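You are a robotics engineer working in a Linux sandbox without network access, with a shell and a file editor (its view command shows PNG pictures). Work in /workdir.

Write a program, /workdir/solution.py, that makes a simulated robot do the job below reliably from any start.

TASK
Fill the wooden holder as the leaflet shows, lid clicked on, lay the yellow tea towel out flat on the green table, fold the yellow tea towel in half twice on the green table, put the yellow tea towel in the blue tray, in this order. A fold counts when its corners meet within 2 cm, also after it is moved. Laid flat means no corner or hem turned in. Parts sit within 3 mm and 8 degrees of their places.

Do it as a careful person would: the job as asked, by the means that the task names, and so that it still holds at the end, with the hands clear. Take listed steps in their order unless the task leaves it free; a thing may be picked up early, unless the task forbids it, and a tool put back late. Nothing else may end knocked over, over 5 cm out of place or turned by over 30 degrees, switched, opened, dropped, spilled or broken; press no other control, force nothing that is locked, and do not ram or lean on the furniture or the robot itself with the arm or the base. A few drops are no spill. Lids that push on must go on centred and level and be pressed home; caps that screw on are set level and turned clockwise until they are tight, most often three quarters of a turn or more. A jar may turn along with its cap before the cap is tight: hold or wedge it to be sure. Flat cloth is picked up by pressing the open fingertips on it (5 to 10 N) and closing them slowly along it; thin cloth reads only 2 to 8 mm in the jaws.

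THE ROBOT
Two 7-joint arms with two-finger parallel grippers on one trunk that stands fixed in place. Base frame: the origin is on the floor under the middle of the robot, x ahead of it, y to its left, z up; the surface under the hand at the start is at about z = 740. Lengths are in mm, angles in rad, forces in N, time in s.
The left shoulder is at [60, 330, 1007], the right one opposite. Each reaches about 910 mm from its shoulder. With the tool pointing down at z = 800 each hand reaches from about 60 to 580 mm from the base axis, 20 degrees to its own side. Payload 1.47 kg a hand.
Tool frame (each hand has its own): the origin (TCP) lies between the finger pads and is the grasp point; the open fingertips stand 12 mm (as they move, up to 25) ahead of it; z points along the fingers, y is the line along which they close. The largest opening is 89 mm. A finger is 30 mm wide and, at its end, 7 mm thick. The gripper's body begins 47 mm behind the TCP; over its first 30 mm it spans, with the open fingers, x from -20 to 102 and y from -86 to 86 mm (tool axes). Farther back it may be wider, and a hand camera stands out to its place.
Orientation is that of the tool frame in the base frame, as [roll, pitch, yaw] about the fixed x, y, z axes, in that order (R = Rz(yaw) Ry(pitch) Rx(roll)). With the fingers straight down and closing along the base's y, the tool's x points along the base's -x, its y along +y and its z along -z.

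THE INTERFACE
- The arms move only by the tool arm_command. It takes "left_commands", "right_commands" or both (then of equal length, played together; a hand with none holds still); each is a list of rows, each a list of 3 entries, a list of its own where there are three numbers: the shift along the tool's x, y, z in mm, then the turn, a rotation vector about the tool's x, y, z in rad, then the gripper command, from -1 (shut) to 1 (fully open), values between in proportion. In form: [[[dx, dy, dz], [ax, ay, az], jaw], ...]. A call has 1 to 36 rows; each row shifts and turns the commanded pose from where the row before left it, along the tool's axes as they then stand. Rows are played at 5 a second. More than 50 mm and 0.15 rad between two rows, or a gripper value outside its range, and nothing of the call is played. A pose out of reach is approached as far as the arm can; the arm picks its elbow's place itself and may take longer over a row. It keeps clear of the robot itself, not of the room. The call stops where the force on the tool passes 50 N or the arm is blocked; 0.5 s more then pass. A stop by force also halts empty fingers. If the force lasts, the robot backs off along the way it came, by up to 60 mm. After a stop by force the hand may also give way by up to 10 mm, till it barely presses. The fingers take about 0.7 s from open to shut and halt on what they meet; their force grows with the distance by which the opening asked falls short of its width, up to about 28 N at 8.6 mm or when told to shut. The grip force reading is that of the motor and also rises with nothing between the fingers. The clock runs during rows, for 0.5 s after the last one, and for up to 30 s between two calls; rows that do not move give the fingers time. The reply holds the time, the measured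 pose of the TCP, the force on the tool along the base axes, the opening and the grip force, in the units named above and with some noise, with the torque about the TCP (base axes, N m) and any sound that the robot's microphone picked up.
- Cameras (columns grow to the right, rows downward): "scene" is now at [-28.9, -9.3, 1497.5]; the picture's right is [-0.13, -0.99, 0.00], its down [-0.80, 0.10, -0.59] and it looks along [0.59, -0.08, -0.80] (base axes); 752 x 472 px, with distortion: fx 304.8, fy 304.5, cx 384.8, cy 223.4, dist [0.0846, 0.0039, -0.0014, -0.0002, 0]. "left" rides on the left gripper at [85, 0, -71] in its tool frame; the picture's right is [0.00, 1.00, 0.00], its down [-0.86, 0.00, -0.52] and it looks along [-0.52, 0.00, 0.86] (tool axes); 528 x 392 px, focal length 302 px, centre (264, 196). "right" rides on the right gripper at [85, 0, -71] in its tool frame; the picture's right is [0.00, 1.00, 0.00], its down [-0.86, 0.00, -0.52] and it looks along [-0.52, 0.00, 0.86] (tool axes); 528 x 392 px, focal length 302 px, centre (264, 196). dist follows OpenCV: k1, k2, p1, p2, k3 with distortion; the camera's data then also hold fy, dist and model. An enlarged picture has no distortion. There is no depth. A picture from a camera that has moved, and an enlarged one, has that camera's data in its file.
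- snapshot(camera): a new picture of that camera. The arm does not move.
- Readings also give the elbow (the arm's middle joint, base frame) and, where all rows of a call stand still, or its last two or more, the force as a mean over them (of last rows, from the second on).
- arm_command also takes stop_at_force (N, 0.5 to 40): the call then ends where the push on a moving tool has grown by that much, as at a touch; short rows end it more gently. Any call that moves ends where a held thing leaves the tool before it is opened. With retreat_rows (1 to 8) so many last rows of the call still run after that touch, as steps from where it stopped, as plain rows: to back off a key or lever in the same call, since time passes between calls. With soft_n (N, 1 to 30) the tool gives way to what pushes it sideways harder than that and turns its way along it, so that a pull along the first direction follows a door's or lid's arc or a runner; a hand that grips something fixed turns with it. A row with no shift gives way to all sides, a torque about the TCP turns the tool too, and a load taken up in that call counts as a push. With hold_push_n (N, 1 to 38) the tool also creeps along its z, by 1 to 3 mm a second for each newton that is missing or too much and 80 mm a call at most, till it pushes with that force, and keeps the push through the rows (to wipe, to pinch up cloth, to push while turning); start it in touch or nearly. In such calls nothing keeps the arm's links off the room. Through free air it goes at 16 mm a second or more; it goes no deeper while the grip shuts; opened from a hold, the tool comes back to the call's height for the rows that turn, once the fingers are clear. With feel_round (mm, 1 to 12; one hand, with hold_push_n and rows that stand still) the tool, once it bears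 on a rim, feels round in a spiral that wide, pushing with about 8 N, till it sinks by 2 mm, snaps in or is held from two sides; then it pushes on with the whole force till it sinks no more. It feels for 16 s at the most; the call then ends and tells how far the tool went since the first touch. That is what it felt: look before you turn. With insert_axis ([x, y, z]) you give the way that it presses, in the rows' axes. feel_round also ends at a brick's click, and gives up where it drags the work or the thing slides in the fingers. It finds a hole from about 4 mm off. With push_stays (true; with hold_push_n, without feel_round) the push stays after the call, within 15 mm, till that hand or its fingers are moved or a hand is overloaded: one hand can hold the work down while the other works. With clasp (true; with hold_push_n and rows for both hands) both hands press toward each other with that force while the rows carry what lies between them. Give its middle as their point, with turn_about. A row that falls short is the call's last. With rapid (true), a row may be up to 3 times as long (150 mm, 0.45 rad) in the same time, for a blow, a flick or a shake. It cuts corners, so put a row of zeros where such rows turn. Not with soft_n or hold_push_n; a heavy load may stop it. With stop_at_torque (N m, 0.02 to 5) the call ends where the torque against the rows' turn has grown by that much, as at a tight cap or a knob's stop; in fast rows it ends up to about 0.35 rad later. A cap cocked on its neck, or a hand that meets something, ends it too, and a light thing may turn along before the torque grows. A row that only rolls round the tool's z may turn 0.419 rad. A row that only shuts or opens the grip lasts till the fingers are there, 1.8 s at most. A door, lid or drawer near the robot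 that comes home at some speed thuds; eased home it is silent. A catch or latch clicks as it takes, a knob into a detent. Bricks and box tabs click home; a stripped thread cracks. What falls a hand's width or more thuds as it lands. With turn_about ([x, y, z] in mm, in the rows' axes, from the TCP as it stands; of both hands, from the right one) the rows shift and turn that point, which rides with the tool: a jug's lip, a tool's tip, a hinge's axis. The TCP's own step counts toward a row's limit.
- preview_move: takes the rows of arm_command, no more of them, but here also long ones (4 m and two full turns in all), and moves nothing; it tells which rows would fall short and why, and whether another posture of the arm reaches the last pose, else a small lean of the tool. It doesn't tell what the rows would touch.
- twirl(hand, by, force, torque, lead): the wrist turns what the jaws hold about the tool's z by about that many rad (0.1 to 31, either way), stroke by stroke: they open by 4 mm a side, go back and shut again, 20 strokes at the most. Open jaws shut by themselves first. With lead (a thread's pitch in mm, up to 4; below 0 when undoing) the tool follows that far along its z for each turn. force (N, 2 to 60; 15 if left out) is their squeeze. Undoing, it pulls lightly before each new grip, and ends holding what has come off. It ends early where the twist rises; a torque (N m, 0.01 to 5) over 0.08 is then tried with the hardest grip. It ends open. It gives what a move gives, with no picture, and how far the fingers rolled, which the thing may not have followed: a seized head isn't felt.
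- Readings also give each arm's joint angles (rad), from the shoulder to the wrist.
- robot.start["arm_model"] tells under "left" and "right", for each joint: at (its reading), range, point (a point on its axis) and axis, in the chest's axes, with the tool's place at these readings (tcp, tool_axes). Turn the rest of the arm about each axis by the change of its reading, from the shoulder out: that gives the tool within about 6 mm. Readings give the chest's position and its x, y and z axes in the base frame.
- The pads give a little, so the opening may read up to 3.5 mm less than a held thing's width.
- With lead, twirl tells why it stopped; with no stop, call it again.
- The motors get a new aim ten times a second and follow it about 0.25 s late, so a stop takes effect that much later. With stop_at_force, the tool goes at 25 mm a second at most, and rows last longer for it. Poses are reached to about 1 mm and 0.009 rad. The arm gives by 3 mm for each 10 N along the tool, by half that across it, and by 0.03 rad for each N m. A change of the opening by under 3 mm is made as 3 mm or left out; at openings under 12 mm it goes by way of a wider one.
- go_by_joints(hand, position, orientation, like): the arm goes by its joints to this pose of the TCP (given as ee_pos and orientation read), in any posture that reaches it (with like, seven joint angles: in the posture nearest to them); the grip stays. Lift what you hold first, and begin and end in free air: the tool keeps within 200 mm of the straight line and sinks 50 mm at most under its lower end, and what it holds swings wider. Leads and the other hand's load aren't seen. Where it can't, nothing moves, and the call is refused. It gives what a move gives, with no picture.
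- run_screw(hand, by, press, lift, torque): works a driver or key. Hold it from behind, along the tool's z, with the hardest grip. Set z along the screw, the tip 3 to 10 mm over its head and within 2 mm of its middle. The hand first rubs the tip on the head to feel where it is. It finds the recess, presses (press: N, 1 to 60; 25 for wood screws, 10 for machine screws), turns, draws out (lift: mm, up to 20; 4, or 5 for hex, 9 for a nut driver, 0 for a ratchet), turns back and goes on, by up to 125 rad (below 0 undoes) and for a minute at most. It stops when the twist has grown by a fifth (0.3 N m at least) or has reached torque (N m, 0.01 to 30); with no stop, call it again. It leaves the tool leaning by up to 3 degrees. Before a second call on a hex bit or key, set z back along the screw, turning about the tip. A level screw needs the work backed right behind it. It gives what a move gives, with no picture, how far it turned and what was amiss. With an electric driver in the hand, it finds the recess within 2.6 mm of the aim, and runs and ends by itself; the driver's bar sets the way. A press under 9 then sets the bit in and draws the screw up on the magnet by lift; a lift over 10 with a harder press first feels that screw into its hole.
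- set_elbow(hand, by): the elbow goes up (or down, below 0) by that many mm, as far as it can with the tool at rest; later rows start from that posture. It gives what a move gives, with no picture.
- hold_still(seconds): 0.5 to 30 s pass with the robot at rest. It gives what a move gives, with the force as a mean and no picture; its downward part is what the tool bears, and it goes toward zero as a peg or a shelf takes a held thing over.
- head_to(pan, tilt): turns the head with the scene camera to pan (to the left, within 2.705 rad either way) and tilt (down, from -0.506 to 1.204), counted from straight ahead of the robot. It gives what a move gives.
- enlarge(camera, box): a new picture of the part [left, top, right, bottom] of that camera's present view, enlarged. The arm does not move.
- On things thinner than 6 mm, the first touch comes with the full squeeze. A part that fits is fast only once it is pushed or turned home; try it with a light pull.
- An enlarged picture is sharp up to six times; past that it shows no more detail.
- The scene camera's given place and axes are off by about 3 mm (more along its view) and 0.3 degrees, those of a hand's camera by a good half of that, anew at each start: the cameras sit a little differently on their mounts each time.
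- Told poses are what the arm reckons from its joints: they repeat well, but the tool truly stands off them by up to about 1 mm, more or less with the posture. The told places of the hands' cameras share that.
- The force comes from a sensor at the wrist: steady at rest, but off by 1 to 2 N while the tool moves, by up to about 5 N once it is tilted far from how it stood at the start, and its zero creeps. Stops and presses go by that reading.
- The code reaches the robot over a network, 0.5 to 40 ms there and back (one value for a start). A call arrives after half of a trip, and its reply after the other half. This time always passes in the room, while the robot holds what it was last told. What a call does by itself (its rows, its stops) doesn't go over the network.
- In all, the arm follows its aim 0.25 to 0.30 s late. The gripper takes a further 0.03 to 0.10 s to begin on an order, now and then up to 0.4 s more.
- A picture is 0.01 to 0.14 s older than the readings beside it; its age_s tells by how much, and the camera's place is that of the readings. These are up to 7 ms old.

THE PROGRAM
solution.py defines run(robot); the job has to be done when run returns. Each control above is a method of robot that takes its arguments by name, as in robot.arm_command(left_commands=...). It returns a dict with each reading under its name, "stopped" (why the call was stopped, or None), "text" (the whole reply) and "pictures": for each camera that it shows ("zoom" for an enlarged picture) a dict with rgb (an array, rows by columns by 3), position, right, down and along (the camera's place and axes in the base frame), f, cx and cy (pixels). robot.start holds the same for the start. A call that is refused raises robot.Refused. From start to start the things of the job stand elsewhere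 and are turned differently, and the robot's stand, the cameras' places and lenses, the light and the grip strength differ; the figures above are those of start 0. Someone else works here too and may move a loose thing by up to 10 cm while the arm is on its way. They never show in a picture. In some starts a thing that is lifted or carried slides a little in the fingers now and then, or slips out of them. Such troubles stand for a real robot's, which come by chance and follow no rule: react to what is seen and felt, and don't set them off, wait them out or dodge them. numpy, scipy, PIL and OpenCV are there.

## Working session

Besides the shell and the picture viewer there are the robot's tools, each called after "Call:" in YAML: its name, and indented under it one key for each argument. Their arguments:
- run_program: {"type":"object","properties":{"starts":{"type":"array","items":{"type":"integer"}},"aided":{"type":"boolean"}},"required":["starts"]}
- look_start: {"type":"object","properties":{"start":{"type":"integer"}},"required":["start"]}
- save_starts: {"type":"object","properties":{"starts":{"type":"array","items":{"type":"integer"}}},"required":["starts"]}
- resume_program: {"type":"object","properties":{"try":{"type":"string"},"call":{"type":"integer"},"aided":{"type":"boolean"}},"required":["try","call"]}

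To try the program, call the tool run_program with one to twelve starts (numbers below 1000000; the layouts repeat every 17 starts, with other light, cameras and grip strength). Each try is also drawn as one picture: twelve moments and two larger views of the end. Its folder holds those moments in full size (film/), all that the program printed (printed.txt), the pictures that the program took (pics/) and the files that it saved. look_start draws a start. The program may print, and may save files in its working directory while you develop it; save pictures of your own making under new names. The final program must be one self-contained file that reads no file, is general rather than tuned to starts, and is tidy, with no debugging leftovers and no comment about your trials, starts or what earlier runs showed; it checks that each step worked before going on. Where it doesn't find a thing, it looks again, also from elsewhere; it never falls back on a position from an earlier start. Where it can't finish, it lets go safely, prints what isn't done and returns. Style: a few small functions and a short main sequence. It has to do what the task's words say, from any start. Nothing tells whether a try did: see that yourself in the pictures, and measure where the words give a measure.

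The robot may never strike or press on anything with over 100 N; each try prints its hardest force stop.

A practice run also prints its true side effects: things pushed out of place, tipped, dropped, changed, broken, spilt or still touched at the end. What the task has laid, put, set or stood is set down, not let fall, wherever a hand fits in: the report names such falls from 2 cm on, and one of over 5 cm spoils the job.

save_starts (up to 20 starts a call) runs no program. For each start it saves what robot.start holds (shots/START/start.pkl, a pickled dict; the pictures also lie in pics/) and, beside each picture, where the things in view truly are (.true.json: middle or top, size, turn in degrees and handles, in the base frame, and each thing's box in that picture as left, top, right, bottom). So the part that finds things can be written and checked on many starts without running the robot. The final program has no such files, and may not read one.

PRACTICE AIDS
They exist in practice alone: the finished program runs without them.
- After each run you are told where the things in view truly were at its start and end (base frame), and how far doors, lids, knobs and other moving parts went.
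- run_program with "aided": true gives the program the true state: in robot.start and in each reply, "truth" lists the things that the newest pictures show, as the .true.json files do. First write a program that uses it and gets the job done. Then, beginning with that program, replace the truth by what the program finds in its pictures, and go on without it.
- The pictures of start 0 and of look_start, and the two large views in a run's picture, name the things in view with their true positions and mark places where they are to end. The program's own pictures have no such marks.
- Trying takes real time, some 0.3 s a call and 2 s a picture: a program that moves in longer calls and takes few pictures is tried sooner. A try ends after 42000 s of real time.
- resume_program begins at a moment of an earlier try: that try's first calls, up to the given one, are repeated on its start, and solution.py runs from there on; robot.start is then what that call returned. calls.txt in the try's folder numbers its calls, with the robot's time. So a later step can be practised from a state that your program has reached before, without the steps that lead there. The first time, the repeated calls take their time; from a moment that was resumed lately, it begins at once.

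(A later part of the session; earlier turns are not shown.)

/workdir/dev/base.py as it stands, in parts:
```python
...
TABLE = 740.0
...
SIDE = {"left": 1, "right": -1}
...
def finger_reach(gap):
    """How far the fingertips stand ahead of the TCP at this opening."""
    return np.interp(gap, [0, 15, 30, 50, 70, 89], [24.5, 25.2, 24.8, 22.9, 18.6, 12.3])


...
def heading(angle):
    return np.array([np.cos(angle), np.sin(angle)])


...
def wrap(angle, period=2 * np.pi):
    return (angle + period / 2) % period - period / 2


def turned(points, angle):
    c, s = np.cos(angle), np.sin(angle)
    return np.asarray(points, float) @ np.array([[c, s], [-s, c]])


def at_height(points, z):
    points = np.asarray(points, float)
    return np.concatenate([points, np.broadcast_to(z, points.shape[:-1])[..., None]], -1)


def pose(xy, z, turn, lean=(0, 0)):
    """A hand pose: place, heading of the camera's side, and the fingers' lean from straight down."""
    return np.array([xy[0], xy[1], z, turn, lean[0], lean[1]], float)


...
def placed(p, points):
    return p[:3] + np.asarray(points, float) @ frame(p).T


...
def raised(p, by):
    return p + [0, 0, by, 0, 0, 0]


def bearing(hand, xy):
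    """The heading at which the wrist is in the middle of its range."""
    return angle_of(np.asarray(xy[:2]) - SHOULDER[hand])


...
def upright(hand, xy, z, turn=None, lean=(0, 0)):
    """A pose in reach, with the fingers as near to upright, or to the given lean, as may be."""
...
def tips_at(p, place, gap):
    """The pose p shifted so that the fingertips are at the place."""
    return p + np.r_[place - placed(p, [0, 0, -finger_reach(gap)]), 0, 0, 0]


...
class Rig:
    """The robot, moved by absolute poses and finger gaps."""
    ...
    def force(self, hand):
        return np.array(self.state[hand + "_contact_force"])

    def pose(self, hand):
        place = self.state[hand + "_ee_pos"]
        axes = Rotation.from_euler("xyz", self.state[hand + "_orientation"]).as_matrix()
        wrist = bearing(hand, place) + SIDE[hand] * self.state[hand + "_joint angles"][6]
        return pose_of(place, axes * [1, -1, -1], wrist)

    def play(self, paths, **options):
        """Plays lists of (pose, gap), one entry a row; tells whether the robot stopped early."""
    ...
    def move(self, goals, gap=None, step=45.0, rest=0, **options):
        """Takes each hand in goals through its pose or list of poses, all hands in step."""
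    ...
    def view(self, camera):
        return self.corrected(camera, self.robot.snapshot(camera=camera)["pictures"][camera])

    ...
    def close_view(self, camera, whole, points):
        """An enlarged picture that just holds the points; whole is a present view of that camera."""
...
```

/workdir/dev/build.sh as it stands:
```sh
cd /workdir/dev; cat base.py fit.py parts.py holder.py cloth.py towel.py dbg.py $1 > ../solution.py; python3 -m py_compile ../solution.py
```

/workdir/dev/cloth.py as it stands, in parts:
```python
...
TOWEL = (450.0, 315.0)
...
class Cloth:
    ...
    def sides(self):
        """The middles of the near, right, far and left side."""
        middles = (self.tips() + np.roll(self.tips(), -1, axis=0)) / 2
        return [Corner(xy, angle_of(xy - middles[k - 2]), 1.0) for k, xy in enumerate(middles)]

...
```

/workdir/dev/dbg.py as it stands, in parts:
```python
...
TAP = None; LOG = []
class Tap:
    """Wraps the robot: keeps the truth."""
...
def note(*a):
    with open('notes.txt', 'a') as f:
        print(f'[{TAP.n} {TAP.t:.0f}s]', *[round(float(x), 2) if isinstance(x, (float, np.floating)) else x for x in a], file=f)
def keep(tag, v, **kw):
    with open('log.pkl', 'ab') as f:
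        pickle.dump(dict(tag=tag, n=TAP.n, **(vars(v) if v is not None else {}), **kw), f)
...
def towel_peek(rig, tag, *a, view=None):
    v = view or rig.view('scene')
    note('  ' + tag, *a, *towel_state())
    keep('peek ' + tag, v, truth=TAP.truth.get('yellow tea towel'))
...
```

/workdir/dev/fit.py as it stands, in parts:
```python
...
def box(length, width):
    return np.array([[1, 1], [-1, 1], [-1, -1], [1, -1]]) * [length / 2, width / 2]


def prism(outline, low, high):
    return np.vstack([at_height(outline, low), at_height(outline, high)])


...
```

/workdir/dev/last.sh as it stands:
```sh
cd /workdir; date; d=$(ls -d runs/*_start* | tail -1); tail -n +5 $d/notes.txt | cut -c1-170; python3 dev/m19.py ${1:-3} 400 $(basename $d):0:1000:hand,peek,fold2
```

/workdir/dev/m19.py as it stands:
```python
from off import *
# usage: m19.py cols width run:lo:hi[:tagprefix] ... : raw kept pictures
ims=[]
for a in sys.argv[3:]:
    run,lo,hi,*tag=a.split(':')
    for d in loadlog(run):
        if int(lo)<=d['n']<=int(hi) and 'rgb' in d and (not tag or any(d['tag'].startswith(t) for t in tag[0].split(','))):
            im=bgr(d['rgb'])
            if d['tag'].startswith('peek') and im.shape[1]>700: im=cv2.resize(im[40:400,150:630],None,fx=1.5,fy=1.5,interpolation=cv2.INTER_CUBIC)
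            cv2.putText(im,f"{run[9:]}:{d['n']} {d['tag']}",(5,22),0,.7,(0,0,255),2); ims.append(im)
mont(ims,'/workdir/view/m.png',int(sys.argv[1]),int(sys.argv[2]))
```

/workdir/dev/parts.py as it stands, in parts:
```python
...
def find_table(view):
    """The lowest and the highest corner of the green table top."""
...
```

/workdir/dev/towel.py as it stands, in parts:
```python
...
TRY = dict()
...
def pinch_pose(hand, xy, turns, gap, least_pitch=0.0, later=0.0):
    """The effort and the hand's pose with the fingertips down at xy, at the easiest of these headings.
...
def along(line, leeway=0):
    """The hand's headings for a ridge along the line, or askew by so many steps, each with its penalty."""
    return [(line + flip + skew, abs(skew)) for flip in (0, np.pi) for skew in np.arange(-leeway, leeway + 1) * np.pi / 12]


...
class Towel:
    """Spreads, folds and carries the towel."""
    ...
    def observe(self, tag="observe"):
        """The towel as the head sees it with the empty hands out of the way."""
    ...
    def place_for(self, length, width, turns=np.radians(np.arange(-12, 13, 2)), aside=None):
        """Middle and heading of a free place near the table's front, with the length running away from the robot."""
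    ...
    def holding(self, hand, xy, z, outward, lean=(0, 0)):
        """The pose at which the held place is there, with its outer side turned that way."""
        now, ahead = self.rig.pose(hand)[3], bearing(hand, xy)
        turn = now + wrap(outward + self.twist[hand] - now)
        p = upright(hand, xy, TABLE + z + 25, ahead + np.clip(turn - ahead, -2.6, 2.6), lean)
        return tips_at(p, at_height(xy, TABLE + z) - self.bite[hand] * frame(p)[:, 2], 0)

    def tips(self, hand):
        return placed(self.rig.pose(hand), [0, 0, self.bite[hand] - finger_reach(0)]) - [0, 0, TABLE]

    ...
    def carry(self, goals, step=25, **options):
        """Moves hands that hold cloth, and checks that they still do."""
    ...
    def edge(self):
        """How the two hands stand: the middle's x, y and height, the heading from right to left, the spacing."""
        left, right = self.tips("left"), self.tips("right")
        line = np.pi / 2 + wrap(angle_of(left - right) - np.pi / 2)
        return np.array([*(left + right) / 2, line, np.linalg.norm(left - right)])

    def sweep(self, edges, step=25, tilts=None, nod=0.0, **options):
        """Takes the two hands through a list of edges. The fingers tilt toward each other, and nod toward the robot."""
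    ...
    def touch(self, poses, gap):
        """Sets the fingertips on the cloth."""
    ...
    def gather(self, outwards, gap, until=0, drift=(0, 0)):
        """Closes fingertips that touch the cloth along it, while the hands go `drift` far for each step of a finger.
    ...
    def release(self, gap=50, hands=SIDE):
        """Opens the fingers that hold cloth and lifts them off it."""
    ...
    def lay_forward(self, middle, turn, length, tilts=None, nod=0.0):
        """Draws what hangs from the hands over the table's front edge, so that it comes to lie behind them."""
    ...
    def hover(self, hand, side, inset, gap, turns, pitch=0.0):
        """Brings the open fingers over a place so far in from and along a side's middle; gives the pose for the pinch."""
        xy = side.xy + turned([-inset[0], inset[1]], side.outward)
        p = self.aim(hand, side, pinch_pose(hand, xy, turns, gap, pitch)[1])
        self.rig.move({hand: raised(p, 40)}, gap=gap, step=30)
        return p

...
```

```bash
cd /workdir; tail -n 3 runs/058_start104/solution.py; tail -n 3 runs/052_start104/solution.py; cat runs/058_start104/notes.txt | cut -c1-200; cat runs/052_start104/notes.txt | cut -c1-200; cat dev/var.sh; cat dev/m40.py; cat dev/m34.py
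```

```text
    note('real', time.time()-robot.t0)
V = dict(gap=78, until=14, way=[(0, 50), (25, 50)], spacing=160, off=0, open=74, pitch=0.3, tilt=0.18, h=10, guide=[60, 46, 32, 32], more=[25, 25], rise=0, gaps=[22, 0, 0], bite=15, nod=0.6, lay=0)
V.update(dict(way=[(0, 50), (28, 50)], spacing=163, guide=[60, 46, 30, 30], more=[10], rise=12, gaps=[30, 30, 0, 0], bite=0, lay=1, nod=0.5))
        note('TROUBLE', repr(e))
    note('real', time.time()-robot.t0)
V = dict(gap=78, until=14, way=[(0, 50), (30, 50)], inset=25, off=0, open=74, pitch=0.25, h=10, stops=[40, 20, 0], lay=1)
[0 531s] VARIANT {'gap': 78, 'until': 14, 'way': [(0, 50), (28, 50)], 'spacing': 163, 'off': 0, 'open': 74, 'pitch': 0.3, 'tilt': 0.18, 'h': 10, 'guide': [60, 46, 30, 30], 'more': [10], 'rise': 12, 'g
[3 531s] FOLD1 area 74 [315. 229. 314. 227.] [0.76, 0.73, 0.71, 0.69] [[446, 219, 741], [381, -91, 741], [384, -91, 743], [445, 220, 743]] open 0.51 top 747.0 sides [317.   4. 317.   2.] diag [316. 31
[5 536s]    band 321.67 0.64
[5 536s] side right [637.94  18.93] [-2.35  1.12] -0.19 [[446, 219, 741], [381, -91, 741], [384, -91, 743], [445, 220, 743]] open 0.51 top 747.0 sides [317.   4. 317.   2.] diag [316. 318.]
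[12 552s] PINCHED right 78 14 8 ok [5.9] [-0.19  0.   -0.  ]
[13 552s] pinched across [ 156. -155. -154.  157.] along [-174. -179. -176. -175.] z [1. 1. 3. 3.] w 30.0 5.9
[15 555s] dragged across [ 134. -133. -130.  135.] along [-172. -182. -179. -175.] z [1. 1. 3. 3.] w 30.0 5.9
[18 562s] guided across [ 134. -130. -127.  132.] along [-13. -24. -22. -16.] z [1. 1. 3. 2.] w 30.5 5.9
[21 564s] more 10 across [ 129. -127. -123.  128.] along [-19. -29. -27. -22.] z [1. 1. 3. 2.] w 30.5 5.9
[24 566s] shut across [ 126. -108. -111.  123.] along [-22. -36. -32. -25.] z [1. 1. 2. 2.] w 3.5 5.9
[27 568s] ridge across [ 114. -101. -101.  111.] along [-28. -42. -40. -31.] z [1. 1. 2. 3.] w 3.5 5.9
[31 574s]   draped 160.52 [[524, 140, 789], [515, 150, 796], [509, 150, 806], [529, 140, 800]] open 0.06 top 961.0 sides [15. 12. 23. 12.] diag [25. 18.]
[31 574s] place [489.57 -90.  ] 0 15.0
[33 583s]    release at [array([540.01, -10.14,  15.99]), array([ 540.45, -167.85,   17.85])]
[41 595s] FOLD2 area 39 [229. 159. 222. 163.] [0.62, 0.57, 0.55, 0.32] [[411, 26, 741], [415, 32, 744], [424, 34, 746], [423, 30, 741]] open 0.27 top 753.0 sides [ 8.  9.  6. 13.] diag [16.  9.]
[41 595s] real 255.7
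[0 531s] VARIANT {'gap': 78, 'until': 14, 'way': [(0, 50), (30, 50)], 'inset': 25, 'off': 0, 'open': 74, 'pitch': 0.25, 'h': 10, 'stops': [40, 20, 0], 'lay': 1}
[3 531s] FOLD1 area 74 [315. 229. 314. 227.] [0.76, 0.73, 0.71, 0.69] [[446, 219, 741], [381, -91, 741], [384, -91, 743], [445, 220, 743]] open 0.51 top 747.0 sides [317.   4. 317.   2.] diag [316. 31
[5 536s]    band 321.58 0.63
[5 536s] side right [637.94  18.94] [-2.85  1.2 ] -0.19 [[446, 219, 741], [381, -91, 741], [384, -91, 743], [445, 220, 743]] open 0.51 top 747.0 sides [317.   4. 317.   2.] diag [316. 318.]
[12 549s] PINCHED right 78 14 8 ok [4.9] [-0.19  0.01 -0.  ]
[14 552s] dragged across [ 132. -128. -126.  131.] along [-175. -184. -181. -177.] z [1. 1. 3. 3.] w 30.0 4.9
[16 556s] above across [ 129. -130. -129.  129.] along [-25. -34. -32. -27.] z [1. 1. 3. 3.] w 74.0 4.9
[19 558s] around across [ 129. -131. -129.  129.] along [-25. -34. -32. -27.] z [1. 1. 3. 3.] w 74.0 4.9
[22 560s] at 40 across [ 129. -131. -128.  129.] along [-24. -33. -31. -26.] z [1. 1. 3. 3.] w 40.5 4.9
[25 581s] at 20 across [ 128. -126. -123.  123.] along [-24. -34. -31. -28.] z [1. 1. 3. 2.] w 19.2 4.9
[28 593s] at 0 across [ 112. -111. -108.  110.] along [-29. -39. -36. -33.] z [1. 1. 3. 2.] w 4.3 4.9
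[31 595s] ridge across [ 96. -93. -91.  92.] along [-39. -50. -49. -42.] z [1. 1. 3. 2.] w 4.3 4.9
[35 602s]   draped 156.05 [[520, 146, 805], [506, 149, 806], [486, 144, 816], [528, 140, 814]] open 0.07 top 972.0 sides [14. 23. 42. 13.] diag [36. 25.]
[35 602s] place [489.57 -90.  ] 0 15.0
[37 610s]    release at [array([540.49, -11.86,  16.39]), array([ 541.53, -169.92,   16.56])]
[45 622s] FOLD2 area 39 [225. 163. 223. 169.] [0.8, 0.75, 0.71, 0.34] [[428, 36, 742], [426, 38, 744], [431, 38, 746], [437, 29, 741]] open 0.26 top 755.0 sides [ 3.  5. 12. 11.] diag [ 5. 15.]
[45 622s] real 427.61
sh /workdir/dev/build.sh $1; echo "V.update($2)" >> /workdir/solution.py
import re,glob,sys,numpy as np
np.set_printoptions(suppress=True,linewidth=200)
for f in sorted(sum([glob.glob(f'/workdir/runs/{p}*/notes.txt') for p in sys.argv[1:]],[])):
    on=False
    for l in open(f):
        if 'STAGE 2' in l: on=True; print(f.split('/')[-2],l.split()[0])
        if not on: continue
        m=re.search(r'\[\[.*?\]\]',l)
        if 'PINCHED' in l: print('     ',l.split('] ',1)[1].strip()[:90])
        if m and any(k in l for k in ('cone','draped','folded ','FOLD2')):
            C=np.array(eval(m[0]),float); D=np.linalg.norm(C[:,None]-C,axis=-1)
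            if 'cone' in l: 
                o=np.argsort(C[:,1]); u=np.array([np.sin(.2),np.cos(.2)])
                print('      cone',l.split()[3], (C[o,:2]@u).round(), o)
            elif 'draped' in l: print('      draped z',C[:,2]-C[:,2].min(),'y',C[:,1]-C[:,1].min(),'x',C[:,0]-C[:,0].min())
            else: print('     ',l.split()[2],'x',C[:,0]-C[:,0].min(),'y',C[:,1]-C[:,1].min(),'gap',D.max().round())
        if 'RIDGE' in l: print('     ',l.split('] ',1)[1].strip()[:90])
        if 'FOLD2' in l: on=False
from m13 import *
import glob, os
# folded observations with their true corner gaps
def samples(tags, runs=('039','042','043','046','047','048','049','05','06')):
    for p in sorted(glob.glob('/workdir/runs/*/log.pkl')):
        run=p.split('/')[-2]
        if not run.startswith(runs): continue
        for d in loadlog(run):
            if d['tag'] in tags and 'low' in d and d.get('truth'): yield run,d
def gaps(d):
    C=np.array(d['truth']['own_corners'],float); D=np.linalg.norm(C[:,None]-C,axis=-1)
    return D
if __name__=='__main__':
    ims=[]
    for run,d in samples([sys.argv[1]],tuple(sys.argv[4:]) or ('05','06')):
        v=mkview(d); c=Cloth(v,d['low'],d['high']); g=c.grid; D=gaps(d)
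        if sys.argv[1]=='fold1' and c.area<55000: continue
        gap=np.sort(D,1)[:,1].max() if sys.argv[1]=='fold1' else D.max()
        im=np.uint8(np.nan_to_num(sample(v.rgb,v.pixels(at_height(g.xy,741)))))[...,::-1].copy()
        def px(p): return tuple(int(x) for x in ((np.array(p[:2])-g.low)/g.cell)[::-1].round())
        for p in d['truth']['own_corners']: cv2.circle(im,px(p),2,(0,0,0),-1)
        im=im[::-1,::-1].copy(); cv2.putText(im,f"{run[1:3]}.{run[9:]}:{d['n']} {gap:.0f}",(3,20),0,.7,(255,255,255),2); ims.append(im)
        print(run,d['n'],round(gap),c.lengths().round(),[round(float(c.corner_near(t).quality),2) for t in c.tips()])
    sheet(ims,int(sys.argv[2]),k=float(sys.argv[3]))
```

```bash
cd /workdir; cat > dev/e22.py <<'EOF'
def corners(t, tag, hand=None):
    rig = t.rig; v = rig.view(hand or 'scene'); C = np.array(TAP.truth['yellow tea towel']['own_corners'], float)
    note(tag, 'x', C[:, 0], 'y', C[:, 1], 'z', C[:, 2] - TABLE, 'gap', np.linalg.norm(C[:, None] - C, axis=-1).max(), 'top', TAP.truth['yellow tea towel']['top_z'], 'c', np.round(TAP.truth['yellow tea towel'].get('centre', [0]), 0))
    if hand: keep('hand ' + tag, rig.close_view(hand, v, prism(box(130, 130) + C[:, :2].mean(0), TABLE, TABLE + 10)))
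    return C[:, :2]
def fold2(t, cloth):
    rig = t.rig
    hems, _, crease, _ = cloth.sides(); gap = V['gap']; t.axis = crease.outward; u = heading(t.axis); tilts = {"left": V['tilt'], "right": 0.0}
    p = t.hover('right', crease, (26, 0), gap, along(crease.outward))
    t.touch({'right': p}, gap); t.gather({'right': crease.outward}, gap, V['until'])
    M = t.tips('right')[:2]
    t.carry({'right': [t.holding('right', M + d * u, z, t.axis) for d, z in V['way']]}, 10, rest=1)
    xy = t.tips('right')[:2] - V['spacing'] * u + V['off'] * turned(u, np.pi / 2)
    p = pinch_pose('left', xy, along(hems.outward), V['open'], V['pitch'])[1]
    rig.move({'left': [upright('left', p, TABLE + 140, p[3], p[4:]), raised(p, 60), raised(p, V['h'])]}, gap=V['open'], step=25, rest=1)
    p = raised(p, V['h']); tip = placed(p, [0, 0, -finger_reach(V['open'])])
    rig.play({'left': [(tips_at(p, tip, g), g) for g in V['guide']]})
    for d in V['more']:
        rig.move({h: rig.pose(h) + np.r_[d * u, 0, 0, 0, 0] for h in SIDE}, step=10, rest=1)
    p = rig.pose('left'); tip = placed(p, [0, 0, -finger_reach(V['guide'][-1])]) + [0, 0, V['rise']]
    rig.play({'left': [(tips_at(p, tip, g), g) for g in V['gaps']]})
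    t.twist['left'] = rig.pose('left')[3] - hems.outward
    x, y, _, line, spacing = t.edge()
    spacing = np.linalg.norm(t.tips('left') - t.tips('right')); t.sweep([[x, y, 50, line, spacing]], 8, tilts)
    t.sweep([[x, y, 175, line, spacing]], 15, tilts)
    t.sweep([[x - 50, y, 190, np.pi / 2, spacing]], 20, tilts, rest=2)
    towel_peek(rig, "draped", spacing)
    place = t.place_for(TOWEL[1] / 2 + 40, TOWEL[0] / 2, [0], t.tray[0][1] + 310)
    t.lay_forward(*place, TOWEL[1] / 2, tilts, V['nod'])
    t.release(30)
def shove(t, start, way, steps):
    rig = t.rig
    p = tips_at(upright('left', start, TABLE + 30, way + np.pi / 2 if abs(wrap(way + np.pi / 2 - bearing('left', start))) < np.pi / 2 else way - np.pi / 2), at_height(start, TABLE), 0)
    rig.move({'left': [raised(p, 100), raised(p, 15)]}, gap=0, rest=1)
    rig.move({'left': raised(p, -5)}, step=3, stop_at_force=2)
    note('down', rig.pose('left') - p, rig.force('left'))
    p = raised(rig.pose('left'), 0.5); done = 0
    for d in steps:
        rig.move({'left': p + np.r_[d * heading(way), 0, 0, 0, 0]}, step=3, rest=1); corners(t, f'shoved {d}')
    rig.move({'left': [p + np.r_[(d - 10) * heading(way), 0, 0, 0, 0], p + np.r_[(d - 10) * heading(way), 40, 0, 0, 0]]}, step=10)
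def look(t, xy, tag):
    t.rig.look('left', xy - [30, 0], 130); return corners(t, tag, 'left')
def run(robot):
    robot = Tap(robot); rig = Rig(robot)
    TRY.update(V); note('VARIANT', V)
    rig.parked = set(SIDE); rig.scene_error = np.array(V.get("err", [2.99, 2.47, -4.56]))
    table = find_table(rig.view('scene'))
    th = robot.truth['wooden holder']
    t = Towel(rig, table, pose(th['centre'][:2], TABLE, np.radians(th['yaw'])))
    try:
        fold2(t, t.observe('fold1'))
        c = t.observe('fold2'); C = corners(t, 'laid'); C = look(t, C.mean(0), 'laid')
        shove(t, np.array([C[:, 0].min() - 7 - 8, C[:, 1].mean() - 7]), 0, [12, 18, 24, 30]); C = look(t, C.mean(0), 'pushed x')
        shove(t, np.array([C[:, 0].mean() + 7, C[:, 1].max() + 7 + 8]), -np.pi / 2, [12, 18, 24]); C = look(t, C.mean(0), 'pushed y')
        t.observe('fold2')
    except (Trouble, Lost) as e:
        note('TROUBLE', repr(e))
    note('real', time.time()-robot.t0)
V = dict(gap=78, until=14, way=[(0, 50), (28, 50)], spacing=163, off=0, open=74, pitch=0.3, tilt=0.18, h=10, guide=[60, 46, 30, 30], more=[10], rise=12, gaps=[30, 30, 0, 0], nod=0.5)
EOF
sh dev/build.sh e22.py; python3 dev/lint.py | head
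```

```text
unused span in move
unused start in move
unused hulls in covered
unused best_place in fit_fallen
unused edges in fit_fallen
unused leeway in fit_fallen
unused green in spot_holder
unused wood in spot_holder
unused guess in spot_holder
unused finger in finger_blinds
```

Call:
resume_program:
  try: "042_start104"
  call: 314
  aided: true

```text
start 104: the program ran to its end; ended at 625 s after 69 calls; force stops 0; side effects: none; picture: runs/059_start104/film.png
truly, at the start (base frame, mm): wooden holder middle [686.0, 314.0, 769.0], turned -99.0 degrees; large pastry ring middle [475.0, 295.0, 748.0], turned 10.0 degrees; medium pastry ring middle [542.0, 523.0, 748.0], turned 18.0 degrees; small pastry ring middle [546.0, 115.0, 748.0], turned -160.0 degrees; tiny pastry ring middle [547.0, 214.0, 748.0], turned 79.0 degrees; round cake stamp middle [638.0, 472.0, 765.0], turned 109.0 degrees; square cake stamp middle [575.0, 409.0, 765.0], turned -58.0 degrees; triangular cake stamp middle [462.0, 562.0, 765.0], turned -26.0 degrees; oblong cake stamp middle [518.0, 374.0, 765.0], turned -89.0 degrees; dye pot middle [405.0, 73.0, 755.0], turned 179.0 degrees; dye pot lid middle [450.0, 388.0, 746.0], turned -165.0 degrees; yellow tea towel middle [530.0, -25.0, 760.0], its own corners [[450.0, -92.0, 741.0], [601.0, -119.0, 745.0], [663.0, 38.0, 741.0], [505.0, 100.0, 741.0]], 25% lying open; green table top [715.0, 0.0, 740.0], turned -90.0 degrees; tray top [595.0, -363.0, 744.0], turned -114.0 degrees
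truly, at the end (base frame, mm): wooden holder middle [686.0, 314.0, 769.0], turned -99.0 degrees; large pastry ring middle [698.0, 392.0, 766.0], turned 17.0 degrees; medium pastry ring middle [698.0, 392.0, 776.0], turned 2.0 degrees; small pastry ring middle [698.0, 391.0, 786.0], turned 120.0 degrees; tiny pastry ring middle [698.0, 391.0, 796.0], turned 99.0 degrees; round cake stamp middle [664.0, 336.0, 775.0], turned 81.0 degrees; square cake stamp middle [714.0, 329.0, 775.0], turned -99.0 degrees; triangular cake stamp middle [659.0, 284.0, 775.0], turned -99.0 degrees; oblong cake stamp middle [706.0, 277.0, 775.0], turned -99.0 degrees; dye pot middle [672.0, 228.0, 765.0], turned -154.0 degrees; dye pot lid middle [672.0, 228.0, 781.0], turned 178.0 degrees; yellow tea towel middle [496.0, -82.0, 743.0], its own corners [[418.0, 22.0, 742.0], [419.0, 27.0, 743.0], [429.0, 29.0, 746.0], [430.0, 25.0, 741.0]], 27% lying open; green table top [715.0, 0.0, 740.0], turned -90.0 degrees; tray top [571.0, -397.0, 744.0], turned -108.0 degrees; blue tray middle [571.0, -397.0, 752.0], turned -108.0 degrees
```

```bash
cd /workdir; sh dev/last.sh
```

```text
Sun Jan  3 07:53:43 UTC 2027
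[12 548s] PINCHED right 78 14 8 ok [4.9] [-0.2  0.  -0. ]
[21 569s]   draped 161.5 [[525, 138, 790], [517, 144, 793], [508, 145, 804], [536, 141, 801]] open 0.06 top 961.0 sides [10. 14. 28. 16.] diag [23. 21.]
[21 569s] place [489.57 -90.  ] 0 15.0
[23 578s]    release at [array([540.76,  -8.47,  16.8 ]), array([ 541.05, -170.88,   17.05])]
[31 590s] FOLD2 area 39 [226. 159. 224. 167.] [0.75, 0.56, 0.53, 0.27] [[413, 26, 742], [413, 29, 744], [423, 31, 746], [425, 30, 741]] open 0.27 top 753.0 sides [ 4. 10.
[32 590s] laid x [413. 413. 423. 425.] y [26. 29. 31. 30.] z [2. 4. 6. 1.] gap 12.69 top 753.0 c [493. -80. 743.]
[35 594s] laid x [413. 413. 423. 425.] y [26. 29. 31. 30.] z [2. 4. 6. 1.] gap 12.69 top 753.0 c [493. -80. 743.]
[38 599s] down [ 0.8  0.4 -0.1  0.  -0.   0. ] [-0.3  0.1  0. ]
[40 600s] shoved 12 x [418. 418. 424. 426.] y [25. 29. 30. 30.] z [2. 4. 6. 1.] gap 9.49 top 754.0 c [493. -80. 743.]
[42 602s] shoved 18 x [425. 425. 432. 430.] y [26. 29. 31. 31.] z [3. 5. 5. 1.] gap 8.83 top 754.0 c [495. -81. 743.]
[44 603s] shoved 24 x [430. 432. 440. 433.] y [26. 29. 31. 31.] z [ 1.  4. 15.  1.] gap 17.92 top 766.0 c [496. -81. 744.]
[46 605s] shoved 30 x [438. 440. 445. 440.] y [25. 29. 30. 31.] z [ 1.  4. 16.  1.] gap 17.29 top 771.0 c [496. -81. 744.]
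[51 609s] pushed x x [419. 419. 429. 430.] y [25. 30. 32. 31.] z [3. 4. 5. 1.] gap 12.69 top 754.0 c [495. -81. 743.]
[54 614s] down [ 0.45 -0.5  -0.1  -0.   -0.    0.  ] [-0.1 -0.1 -0.2]
[56 616s] shoved 12 x [418. 419. 429. 430.] y [23. 27. 27. 27.] z [1. 2. 5. 1.] gap 12.65 top 756.0 c [495. -81. 743.]
[58 617s] shoved 18 x [418. 419. 428. 430.] y [18. 20. 21. 23.] z [3. 3. 6. 1.] gap 13.15 top 763.0 c [495. -81. 744.]
[60 619s] shoved 24 x [419. 420. 429. 431.] y [11. 14. 14. 16.] z [2. 2. 5. 0.] gap 13.15 top 765.0 c [496. -83. 744.]
[65 623s] pushed y x [418. 419. 429. 430.] y [22. 27. 29. 25.] z [2. 3. 6. 1.] gap 13.64 top 753.0 c [496. -82. 743.]
[69 625s] FOLD2 area 39 [223. 159. 224. 166.] [0.7, 0.66, 0.53, 0.37] [[418, 22, 742], [419, 27, 743], [429, 29, 746], [430, 25, 741]] open 0.27 top 753.0 sides [ 5. 11. 
[69 625s] real 364.19
```

View /workdir/view/m.png

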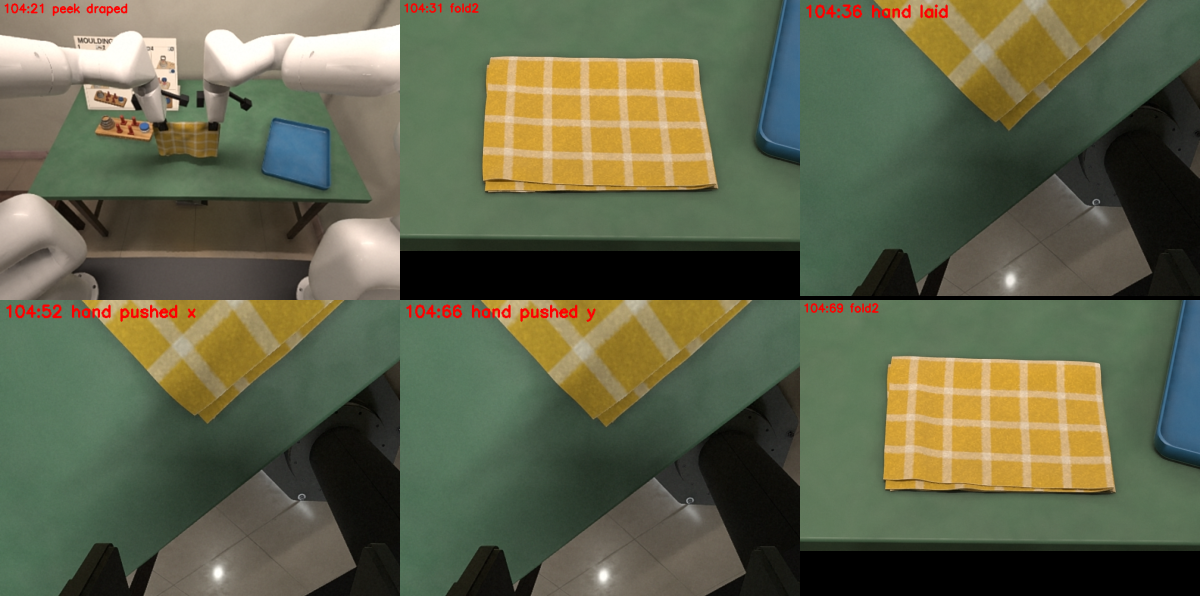

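```bash
cd /workdir; awk 'NR>=1' runs/050_start121/notes.txt | sed -n '/inspect dye pot lid/,$p' | cut -c1-210 | head -90
```

```text
(no output)
```

```bash
cd /workdir; cat dev/parts.py | sed -n 1,140p
```

```text
# ---------------------------------------------------------------- maps of the table

TABLE_TINT = np.float32([-0.32, -0.21])
TABLE_THICKNESS = 35.0


def tints(view):
    """Each pixel's red and blue against its green, on a log scale, with the camera's colour cast taken out."""
    logs = np.log(cv2.GaussianBlur(view.rgb.astype(np.float32), (0, 0), 0.7) + 6)
    tint = logs[..., [0, 2]] - logs[..., [1]]
    table = (abs(tint - TABLE_TINT) < 0.16).all(-1)
    if table.mean() > 0.05:
        tint += TABLE_TINT - np.median(tint[table], axis=0)
    return tint[..., 0], tint[..., 1]


def colours(view):
    """Masks of the picture by kind of colour."""
    red, blue = tints(view)
    return {"green": (red < -0.14) & (blue < 0.05), "red": red > 0.55, "blue": (red < -0.15) & (blue > 0.15),
            "warm": (red > 0) & (red < 0.5) & (blue < -0.22), "reddish": red > 0.05,
            "pink": (red > 0.17) & (blue > -0.25), "pale": (red > -0.14) & (red < 0.2) & (blue > -0.25),
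            "yellow": (red > -0.05) & (red < 0.45) & (blue + red < -0.33)}


class Map:
    """A grid over the table: rows run along x, columns along y."""

    def __init__(self, low, high, cell):
        self.low, self.cell = np.array(low, float), cell
        self.shape = tuple(np.ceil((np.array(high) - self.low) / cell).astype(int))
        self.xy = self.low + cell * np.indices(self.shape).transpose(1, 2, 0)

    def layer(self, view, image, z):
        """The image laid onto the level z; 0 where the picture does not reach."""
        return np.nan_to_num(sample(image, view.pixels(at_height(self.xy, z))))

    def value(self, layer, points):
        cells = (np.asarray(points) - self.low) / self.cell
        return ndimage.map_coordinates(np.float32(layer), np.moveaxis(cells, -1, 0), order=1, mode="nearest")

    def filled(self, outline):
        cells = (cv2.convexHull(np.float32(outline))[:, 0] - self.low) / self.cell
        return cv2.fillConvexPoly(np.zeros(self.shape, np.uint8), np.int32(cells[:, ::-1].round()), 1) > 0

    def mean_in(self, layer, inside, radius):
        """At each cell, the mean of the layer over the offsets for which inside(offsets) holds."""
        n = int(radius / self.cell) + 1
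        kernel = np.float32(inside(self.cell * (np.indices((2 * n + 1,) * 2).transpose(1, 2, 0) - n)))
        return cv2.filter2D(layer, -1, kernel / kernel.sum(), borderType=cv2.BORDER_CONSTANT)

    def ring_mean(self, layer, inner, outer):
        return self.mean_in(layer, lambda d: (np.hypot(*d.T).T >= inner) & (np.hypot(*d.T).T <= outer), outer)

    def peaks(self, score, least, apart):
        """Places of the local maxima, best first."""
        places, score = [], score.copy()
        while score.max() > least:
            places.append(self.xy[np.unravel_index(score.argmax(), self.shape)])
            score[np.linalg.norm(self.xy - places[-1], axis=-1) < apart] = least
        return places


def largest_patch(mask):
    labels, count = ndimage.label(mask)
    return labels == 1 + np.bincount(labels.ravel(), minlength=2)[1:].argmax() if count else mask


def find_table(view):
    """The lowest and the highest corner of the green table top."""
    grid = Map((150, -950), (1350, 850), 3)
    green = largest_patch(ndimage.binary_opening(grid.layer(view, colours(view)["green"], TABLE) > 0.5, iterations=3))
    top = grid.xy[green]
    if len(top) < 20000:
        return None
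    fronts = grid.xy[green.argmax(0), 0, 0][green.any(0)]
    near = top[top[:, 0] < np.median(fronts) + 250]
    apron = TABLE_THICKNESS * (np.median(fronts) - view.eye[0]) / (view.eye[2] - TABLE + TABLE_THICKNESS)
    return (np.array([np.percentile(fronts, 30) + apron + 5, np.percentile(near[:, 1], 0.3)]),
            np.array([np.percentile(top[:, 0], 99.5), np.percentile(near[:, 1], 99.7)]))


# ---------------------------------------------------------------- the holder and its parts

@dataclass(frozen=True, eq=False)
class Part:
    name: str
    kind: str
    width: float    # where it is gripped
    height: float
    tips: float     # how far above its underside the fingertips hold it
    seat: tuple     # its underside's place in the holder's frame
    depth: float    # how far it sinks into or over its seat
    foot: np.ndarray = None
    sides: int = 0  # turns that look alike; 0 if it is round


HOLDER = (241.4, 101.2, 18.0)
RINGS = [Part(name + " ring", "ring", 58 - 9 * k, 16, 9 if k else 5, (-78, 0, 18 + 10 * k), 10)
         for k, name in enumerate(["large", "medium", "small", "tiny"])]
STAMPS = [Part(name + " stamp", "stamp", 14, 50, 27, seat, 8, foot, sides) for name, seat, foot, sides in [
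    ("round", (-18, -25, 10), circle(12), 0), ("square", (-18, 25, 10), box(22, 22), 4),
    ("triangular", (34, -27, 10), turned(circle(17, 3), np.pi / 2), 3), ("oblong", (34, 25, 10), box(32, 16), 2)]]
POT = Part("dye pot", "pot", 40, 30, 14, (87, 0, 10), 8, circle(20))
CONE = np.vstack([prism(circle(27), 18, 28), at_height(circle(14), 58)]) + RINGS[0].seat * np.array([1, 1, 0])
LID = Part("lid", "lid", 40, 13, 3, (87, 0, 34), 6)


def solids_of(part):
    if part.kind == "stamp":
        return [prism(part.foot, 0, 12.6), np.vstack([prism(circle(7), 12.6, 48), at_height(circle(5), 50)])]
    if part.kind == "pot":
        return [prism(circle(20), 0, 23.3), prism(circle(16), 23.3, 30)]
    return [np.vstack([prism(circle(part.width / 2), 0, part.height - 1),
                       at_height(circle(part.width / 2 - (part.kind == "lid")), part.height)])]


def rim(outline, z):
    return along_sides(at_height(outline, z), 2)


def is_lying(p):
    return np.linalg.norm(p[4:]) > 1.2


def part_edges(view, part):
    """The edges that fit_pose lays on a picture of this part."""
    if part.kind == "ring":
        bright, grey, radius = channel(view, [0, 0, 1]), 80 * tints(view)[0], part.width / 2
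        top = [(bright, *rim(circle(radius), 16)), (bright, *rim(circle(radius - 1.6)[::-1], 16))]
        return lambda p: [(grey, *silhouette(view, p, solids_of(part)))] if is_lying(p) else top
    if part.kind == "pot":
        red, bright = channel(view, [1, -1, 0]), channel(view, [0, 0, 1])
        return lambda p: [(red, *rim(circle(13.5), 30)), (bright, *silhouette(view, p, solids_of(part)))]
    tint = channel(view, [0, -1, 1] if part.kind == "lid" else [1, -1.6, 0])
    return lambda p: [(tint, *silhouette(view, p, solids_of(part)))]
```

```bash
cd /workdir; sed -n '/inspect lid/,$p' runs/050_start121/notes.txt | cut -c1-250 | head -75
```

```text
[187 233s] inspect lid [452.21 391.18 742.53   0.  ] 0.98
[189 235s] pregrasp [ 0.03 -0.05  0.    0.  ] 1.0 [0.15 0.   0.  ]
[194 242s] SLIPPED 30.0 [578.2 302.4] stopped in row 8 (left hand): the held thing left the tool; the commanded pose is now the measured one
[197 244s] fallen [593.36 332.81 744.63   1.57  -0.07   0.02] 1.0 [{'name': 'dye pot lid', 'centre': [449.0, 390.0, 821.0], 'size': [40.0, 40.0, 13.0], 'yaw': -164.0, 'tilt': 0, 'foot_top_z': [815.0, 828.0]}]
[199 248s] fallen [593.15 332.64 743.39   3.67   0.04  -0.01] 0.82 [{'name': 'dye pot lid', 'centre': [449.0, 390.0, 821.0], 'size': [40.0, 40.0, 13.0], 'yaw': -164.0, 'tilt': 0, 'foot_top_z': [815.0, 828.0]}]
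[200 248s]    fallen close [591.25 332.83 740.31   3.67   0.32   0.02] 0.54
[213 270s] inspect lid [454.85 393.4  743.68   0.  ] 1.0
[215 272s] pregrasp [-1.07 -0.5   0.    0.  ] 0.93 [0.16 0.   0.  ]
[220 279s] SLIPPED 30.0 [530.7 337.7] stopped in row 5 (left hand): the held thing left the tool; the commanded pose is now the measured one
[223 281s] fallen [510.12 365.96 742.49   3.14  -0.23   0.08] 0.89 [{'name': 'dye pot lid', 'centre': [510.0, 362.0, 747.0], 'size': [40.0, 40.0, 13.0], 'yaw': -5.0, 'tilt': 180, 'foot_top_z': [740.0, 753.0]}]
[225 285s] fallen [511.18 365.16 743.63   0.    -0.17   0.01] 0.9 [{'name': 'dye pot lid', 'centre': [510.0, 362.0, 747.0], 'size': [40.0, 40.0, 13.0], 'yaw': -5.0, 'tilt': 180, 'foot_top_z': [740.0, 753.0]}]
[226 285s]    fallen close [512.02 364.9  743.63   0.    -0.     0.  ] 0.96
[229 289s] inspect lid [512.1  364.98 743.49   0.  ] 0.97
[231 291s] pregrasp [-0.8  -0.31  0.    0.  ] 0.99 [0.08 0.   0.  ]
[238 300s]    free fit [0.45 2.35 0.88 0.   1.02 0.16] 1.0
[238 300s] compare part [-0.42  2.24  0.    0.   -0.38  0.07] 1.0 holder [ 0.04  0.27  0.01 -0.03] 0.99
[242 305s] down [-0.89  0.13] [-0.05 -0.29  6.1 ] [0.7 0.3 0.7] 39.1 stopped in row 5 (left hand): the force on the tool changed 
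[245 308s] down [ 0.1  -0.01] [ 0.88 -0.21  5.9 ] [0.7 0.4 0.4] 39.1 stopped in row 6 (left hand): the force on the tool changed 
[248 311s] down [-0.74  1.12] [-1.12  1.59  6.2 ] [1.1 0.2 0.5] 39.1 stopped in row 4 (left hand): the force on the tool changed 
[251 315s] down [-1.88  0.28] [-1.51 -0.2   6.2 ] [0.8 0.1 0.3] 39.1 stopped in row 7 (left hand): the force on the tool changed 
[254 318s] down [-1.04 -0.85] [-0.4  -0.61  6.1 ] [0.7 0.4 0.2] 39.1 stopped in row 6 (left hand): the force on the tool changed 
[259 321s]    free fit [ 0.09 -0.01  0.74  0.    1.46  0.04] 1.0
[259 321s] compare part [-0.66 -0.09  0.    0.    0.25  0.13] 1.0 holder [-0.    0.08  0.    0.03] 0.99
[263 326s] down [-0.89  0.14] [-0.15  0.21  5.98] [1.  0.2 0.2] 39.1 stopped in row 5 (left hand): the force on the tool changed 
[266 330s] down [ 0.69 -0.11] [ 0.87 -0.27  5.9 ] [0.6 0.3 0.1] 39.1 stopped in row 6 (left hand): the force on the tool changed 
[269 333s] down [0.29 1.22] [0.07 1.63 5.9 ] [1.  0.5 0.3] 39.1 stopped in row 6 (left hand): the force on the tool changed 
[272 336s] down [-1.    1.74] [-0.65  1.51  6.1 ] [1.  0.2 0.1] 39.1 stopped in row 6 (left hand): the force on the tool changed 
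[275 340s] down [-2.21  1.05] [-2.1   1.33  6.1 ] [0.8 0.5 0.2] 39.1 stopped in row 5 (left hand): the force on the tool changed 
[278 343s] down [-2.42 -0.32] [-2.    0.33  5.9 ] [1.1 0.2 0.4] 39.1 stopped in row 6 (left hand): the force on the tool changed 
[281 347s] down [-1.48 -1.35] [-1.36 -1.58  6.18] [0.8 0.6 0.4] 39.1 stopped in row 6 (left hand): the force on the tool changed 
[284 350s] down [-0.1  -1.25] [ 0.33 -0.94  6.01] [0.4 0.4 0.6] 39.1 stopped in row 6 (left hand): the force on the tool changed 
[289 353s]    free fit [ 1.06 -0.21  0.84  0.    1.01 -0.18] 1.0
[289 353s] compare part [ 0.19 -0.29 -0.    0.   -0.37 -0.05] 1.0 holder [ 0.11 -0.23  0.    0.03] 1.0
[293 358s] down [-0.89  0.14] [-0.46 -0.42  6.3 ] [0.9 0.6 0.1] 39.1 stopped in row 6 (left hand): the force on the tool changed 
[296 362s] down [ 1.68 -0.26] [ 2.05 -0.23  6.29] [0.5 0.5 0.4] 39.1 stopped in row 6 (left hand): the force on the tool changed 
[299 365s] down [1.49 1.19] [1.66 1.15 6.01] [0.8 0.1 0. ] 39.1 stopped in row 6 (left hand): the force on the tool changed 
[302 368s] down [0.55 2.31] [0.54 1.73 5.99] [0.6 0.7 0.3] 39.1 stopped in row 5 (left hand): the force on the tool changed 
[305 372s] down [-0.85  2.74] [-0.46  2.65  6.11] [1.  0.6 0.4] 39.1 stopped in row 6 (left hand): the force on the tool changed 
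[308 375s] down [-2.27  2.35] [-2.36  2.33  6.09] [1.1 0.5 0.4] 39.1 stopped in row 5 (left hand): the force on the tool changed 
[311 379s] down [-3.24  1.25] [-3.09  1.81  6.2 ] [ 1.2  0.4 -0.1] 39.1 stopped in row 6 (left hand): the force on the tool changed 
[314 382s] down [-3.47 -0.2 ] [-3.19 -0.39  6.2 ] [0.7 0.7 0.7] 39.1 stopped in row 6 (left hand): the force on the tool changed 
[317 386s] down [-2.88 -1.54] [-2.87 -1.77  6.09] [0.9 0.1 0.3] 39.1 stopped in row 6 (left hand): the force on the tool changed 
[320 389s] down [-1.65 -2.34] [-1.08 -2.45  6.21] [1.1 0.5 0.7] 39.1 stopped in row 6 (left hand): the force on the tool changed 
[323 393s] down [-0.19 -2.36] [ 0.01 -2.57  6.19] [0.5 0.1 0.3] 39.1 stopped in row 6 (left hand): the force on the tool changed 
[326 396s] down [ 1.05 -1.59] [ 1.12 -1.55  6.  ] [1.1 0.1 0.6] 39.1 stopped in row 5 (left hand): the force on the tool changed 
[330 404s] SLIPPED 49.7 [511.2 364. ] None
[333 406s] fallen [511.68 366.82 745.52   0.    -0.05  -0.01] 1.0 [{'name': 'dye pot lid', 'centre': [509.0, 364.0, 747.0], 'size': [40.0, 40.0, 13.0], 'yaw': -7.0, 'tilt': 180, 'foot_top_z': [740.0, 753.0]}]
[335 410s] fallen [510.11 366.54 742.95   0.    -0.13  -0.03] 0.92 [{'name': 'dye pot lid', 'centre': [509.0, 364.0, 747.0], 'size': [40.0, 40.0, 13.0], 'yaw': -7.0, 'tilt': 180, 'foot_top_z': [740.0, 753.0]}]
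[336 410s]    fallen close [511.34 366.79 743.69   0.     0.01   0.01] 0.95
[339 414s] inspect lid [511.33 366.45 743.55   0.  ] 0.97
[341 416s] pregrasp [-0.97 -0.01  0.    0.  ] 0.96 [0.08 0.   0.  ]
[348 425s]    free fit [ 0.54  2.03  0.78  0.    0.98 -0.01] 1.0
[348 425s] compare part [-0.24  1.95  0.01  0.   -0.3   0.04] 1.0 holder [ 0.14  0.17  0.03 -0.03] 0.99
[352 430s] down [-0.89  0.14] [-0.05 -0.18  6.1 ] [0.5 0.6 0.5] 39.1 stopped in row 6 (left hand): the force on the tool changed 
[355 434s] down [ 0.1  -0.02] [ 0.05 -0.28  6.2 ] [0.9 0.5 0.5] 39.1 stopped in row 6 (left hand): the force on the tool changed 
[358 437s] down [-0.74  1.12] [-0.28  1.    6.3 ] [0.4 0.1 0.8] 39.1 stopped in row 6 (left hand): the force on the tool changed 
[361 440s] down [-1.88  0.29] [-2.25  0.82  6.  ] [ 1.  -0.1  0.7] 39.1 stopped in row 4 (left hand): the force on the tool changed 
[364 444s] down [-1.04 -0.85] [-0.88 -0.8   6.1 ] [0.5 0.1 0.7] 39.1 stopped in row 6 (left hand): the force on the tool changed 
[369 446s]    free fit [ 0.92  0.08  0.56  0.    0.97 -0.04] 1.0
[369 446s] compare part [ 0.36  0.02 -0.    0.    0.04 -0.07] 1.0 holder [-0.06 -0.09  0.    0.02] 0.99
[373 452s] down [-0.89  0.14] [-0.35  0.26  6.1 ] [0.6 0.1 0.6] 39.1 stopped in row 6 (left hand): the force on the tool changed 
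[376 455s] down [ 0.69 -0.11] [1.05 0.06 6.2 ] [1.  0.3 0.6] 39.1 stopped in row 6 (left hand): the force on the tool changed 
[379 458s] down [0.29 1.22] [1.16 1.23 6.01] [ 0.9 -0.1  0.3] 39.1 stopped in row 6 (left hand): the force on the tool changed 
[382 462s] down [-1.01  1.73] [-1.14  1.13  6.01] [0.6 0.4 0.1] 39.1 stopped in row 5 (left hand): the force on the tool changed 
[385 465s] down [-2.21  1.04] [-1.74  0.64  6.31] [1.  0.8 0.6] 39.1 stopped in row 6 (left hand): the force on the tool changed 
[388 468s] down [-2.42 -0.33] [-1.94 -0.36  6.11] [0.9 0.3 0.8] 39.1 stopped in row 5 (left hand): the force on the tool changed 
[391 472s] down [-1.48 -1.35] [-1.64 -1.56  6.11] [1.  0.5 0.3] 39.1 stopped in row 4 (left hand): the force on the tool changed 
[394 475s] down [-0.09 -1.25] [ 0.03 -1.76  6.19] [0.9 0.2 0.4] 39.1 stopped in row 5 (left hand): the force on the tool changed 
[399 478s]    free fit [ 0.43 -0.03  0.53  0.    1.   -0.06] 1.0
[399 478s] compare part [-0.11 -0.07  0.    0.    0.1   0.05] 1.0 holder [ 0.    0.    0.   -0.09] 0.99
[403 483s] down [-0.89  0.14] [-0.35  0.28  6.21] [0.9 0.2 0.6] 39.1 stopped in row 6 (left hand): the force on the tool changed 
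[406 486s] down [ 1.68 -0.26] [ 2.03 -0.05  6.1 ] [ 0.6 -0.1  0.5] 39.1 stopped in row 5 (left hand): the force on the tool changed 
[409 490s] down [1.49 1.19] [2.02 0.93 5.89] [0.4 0.4 0.9] 39.1 stopped in row 5 (left hand): the force on the tool changed 
[412 493s] down [0.54 2.31] [1.02 1.9  6.01] [1.  0.7 0.2] 39.1 stopped in row 6 (left hand): the force on the tool changed 
[415 497s] down [-0.87  2.74] [-1.24  2.75  6.1 ] [0.8 0.2 0.3] 39.1 stopped in row 6 (left hand): the force on the tool changed 
```

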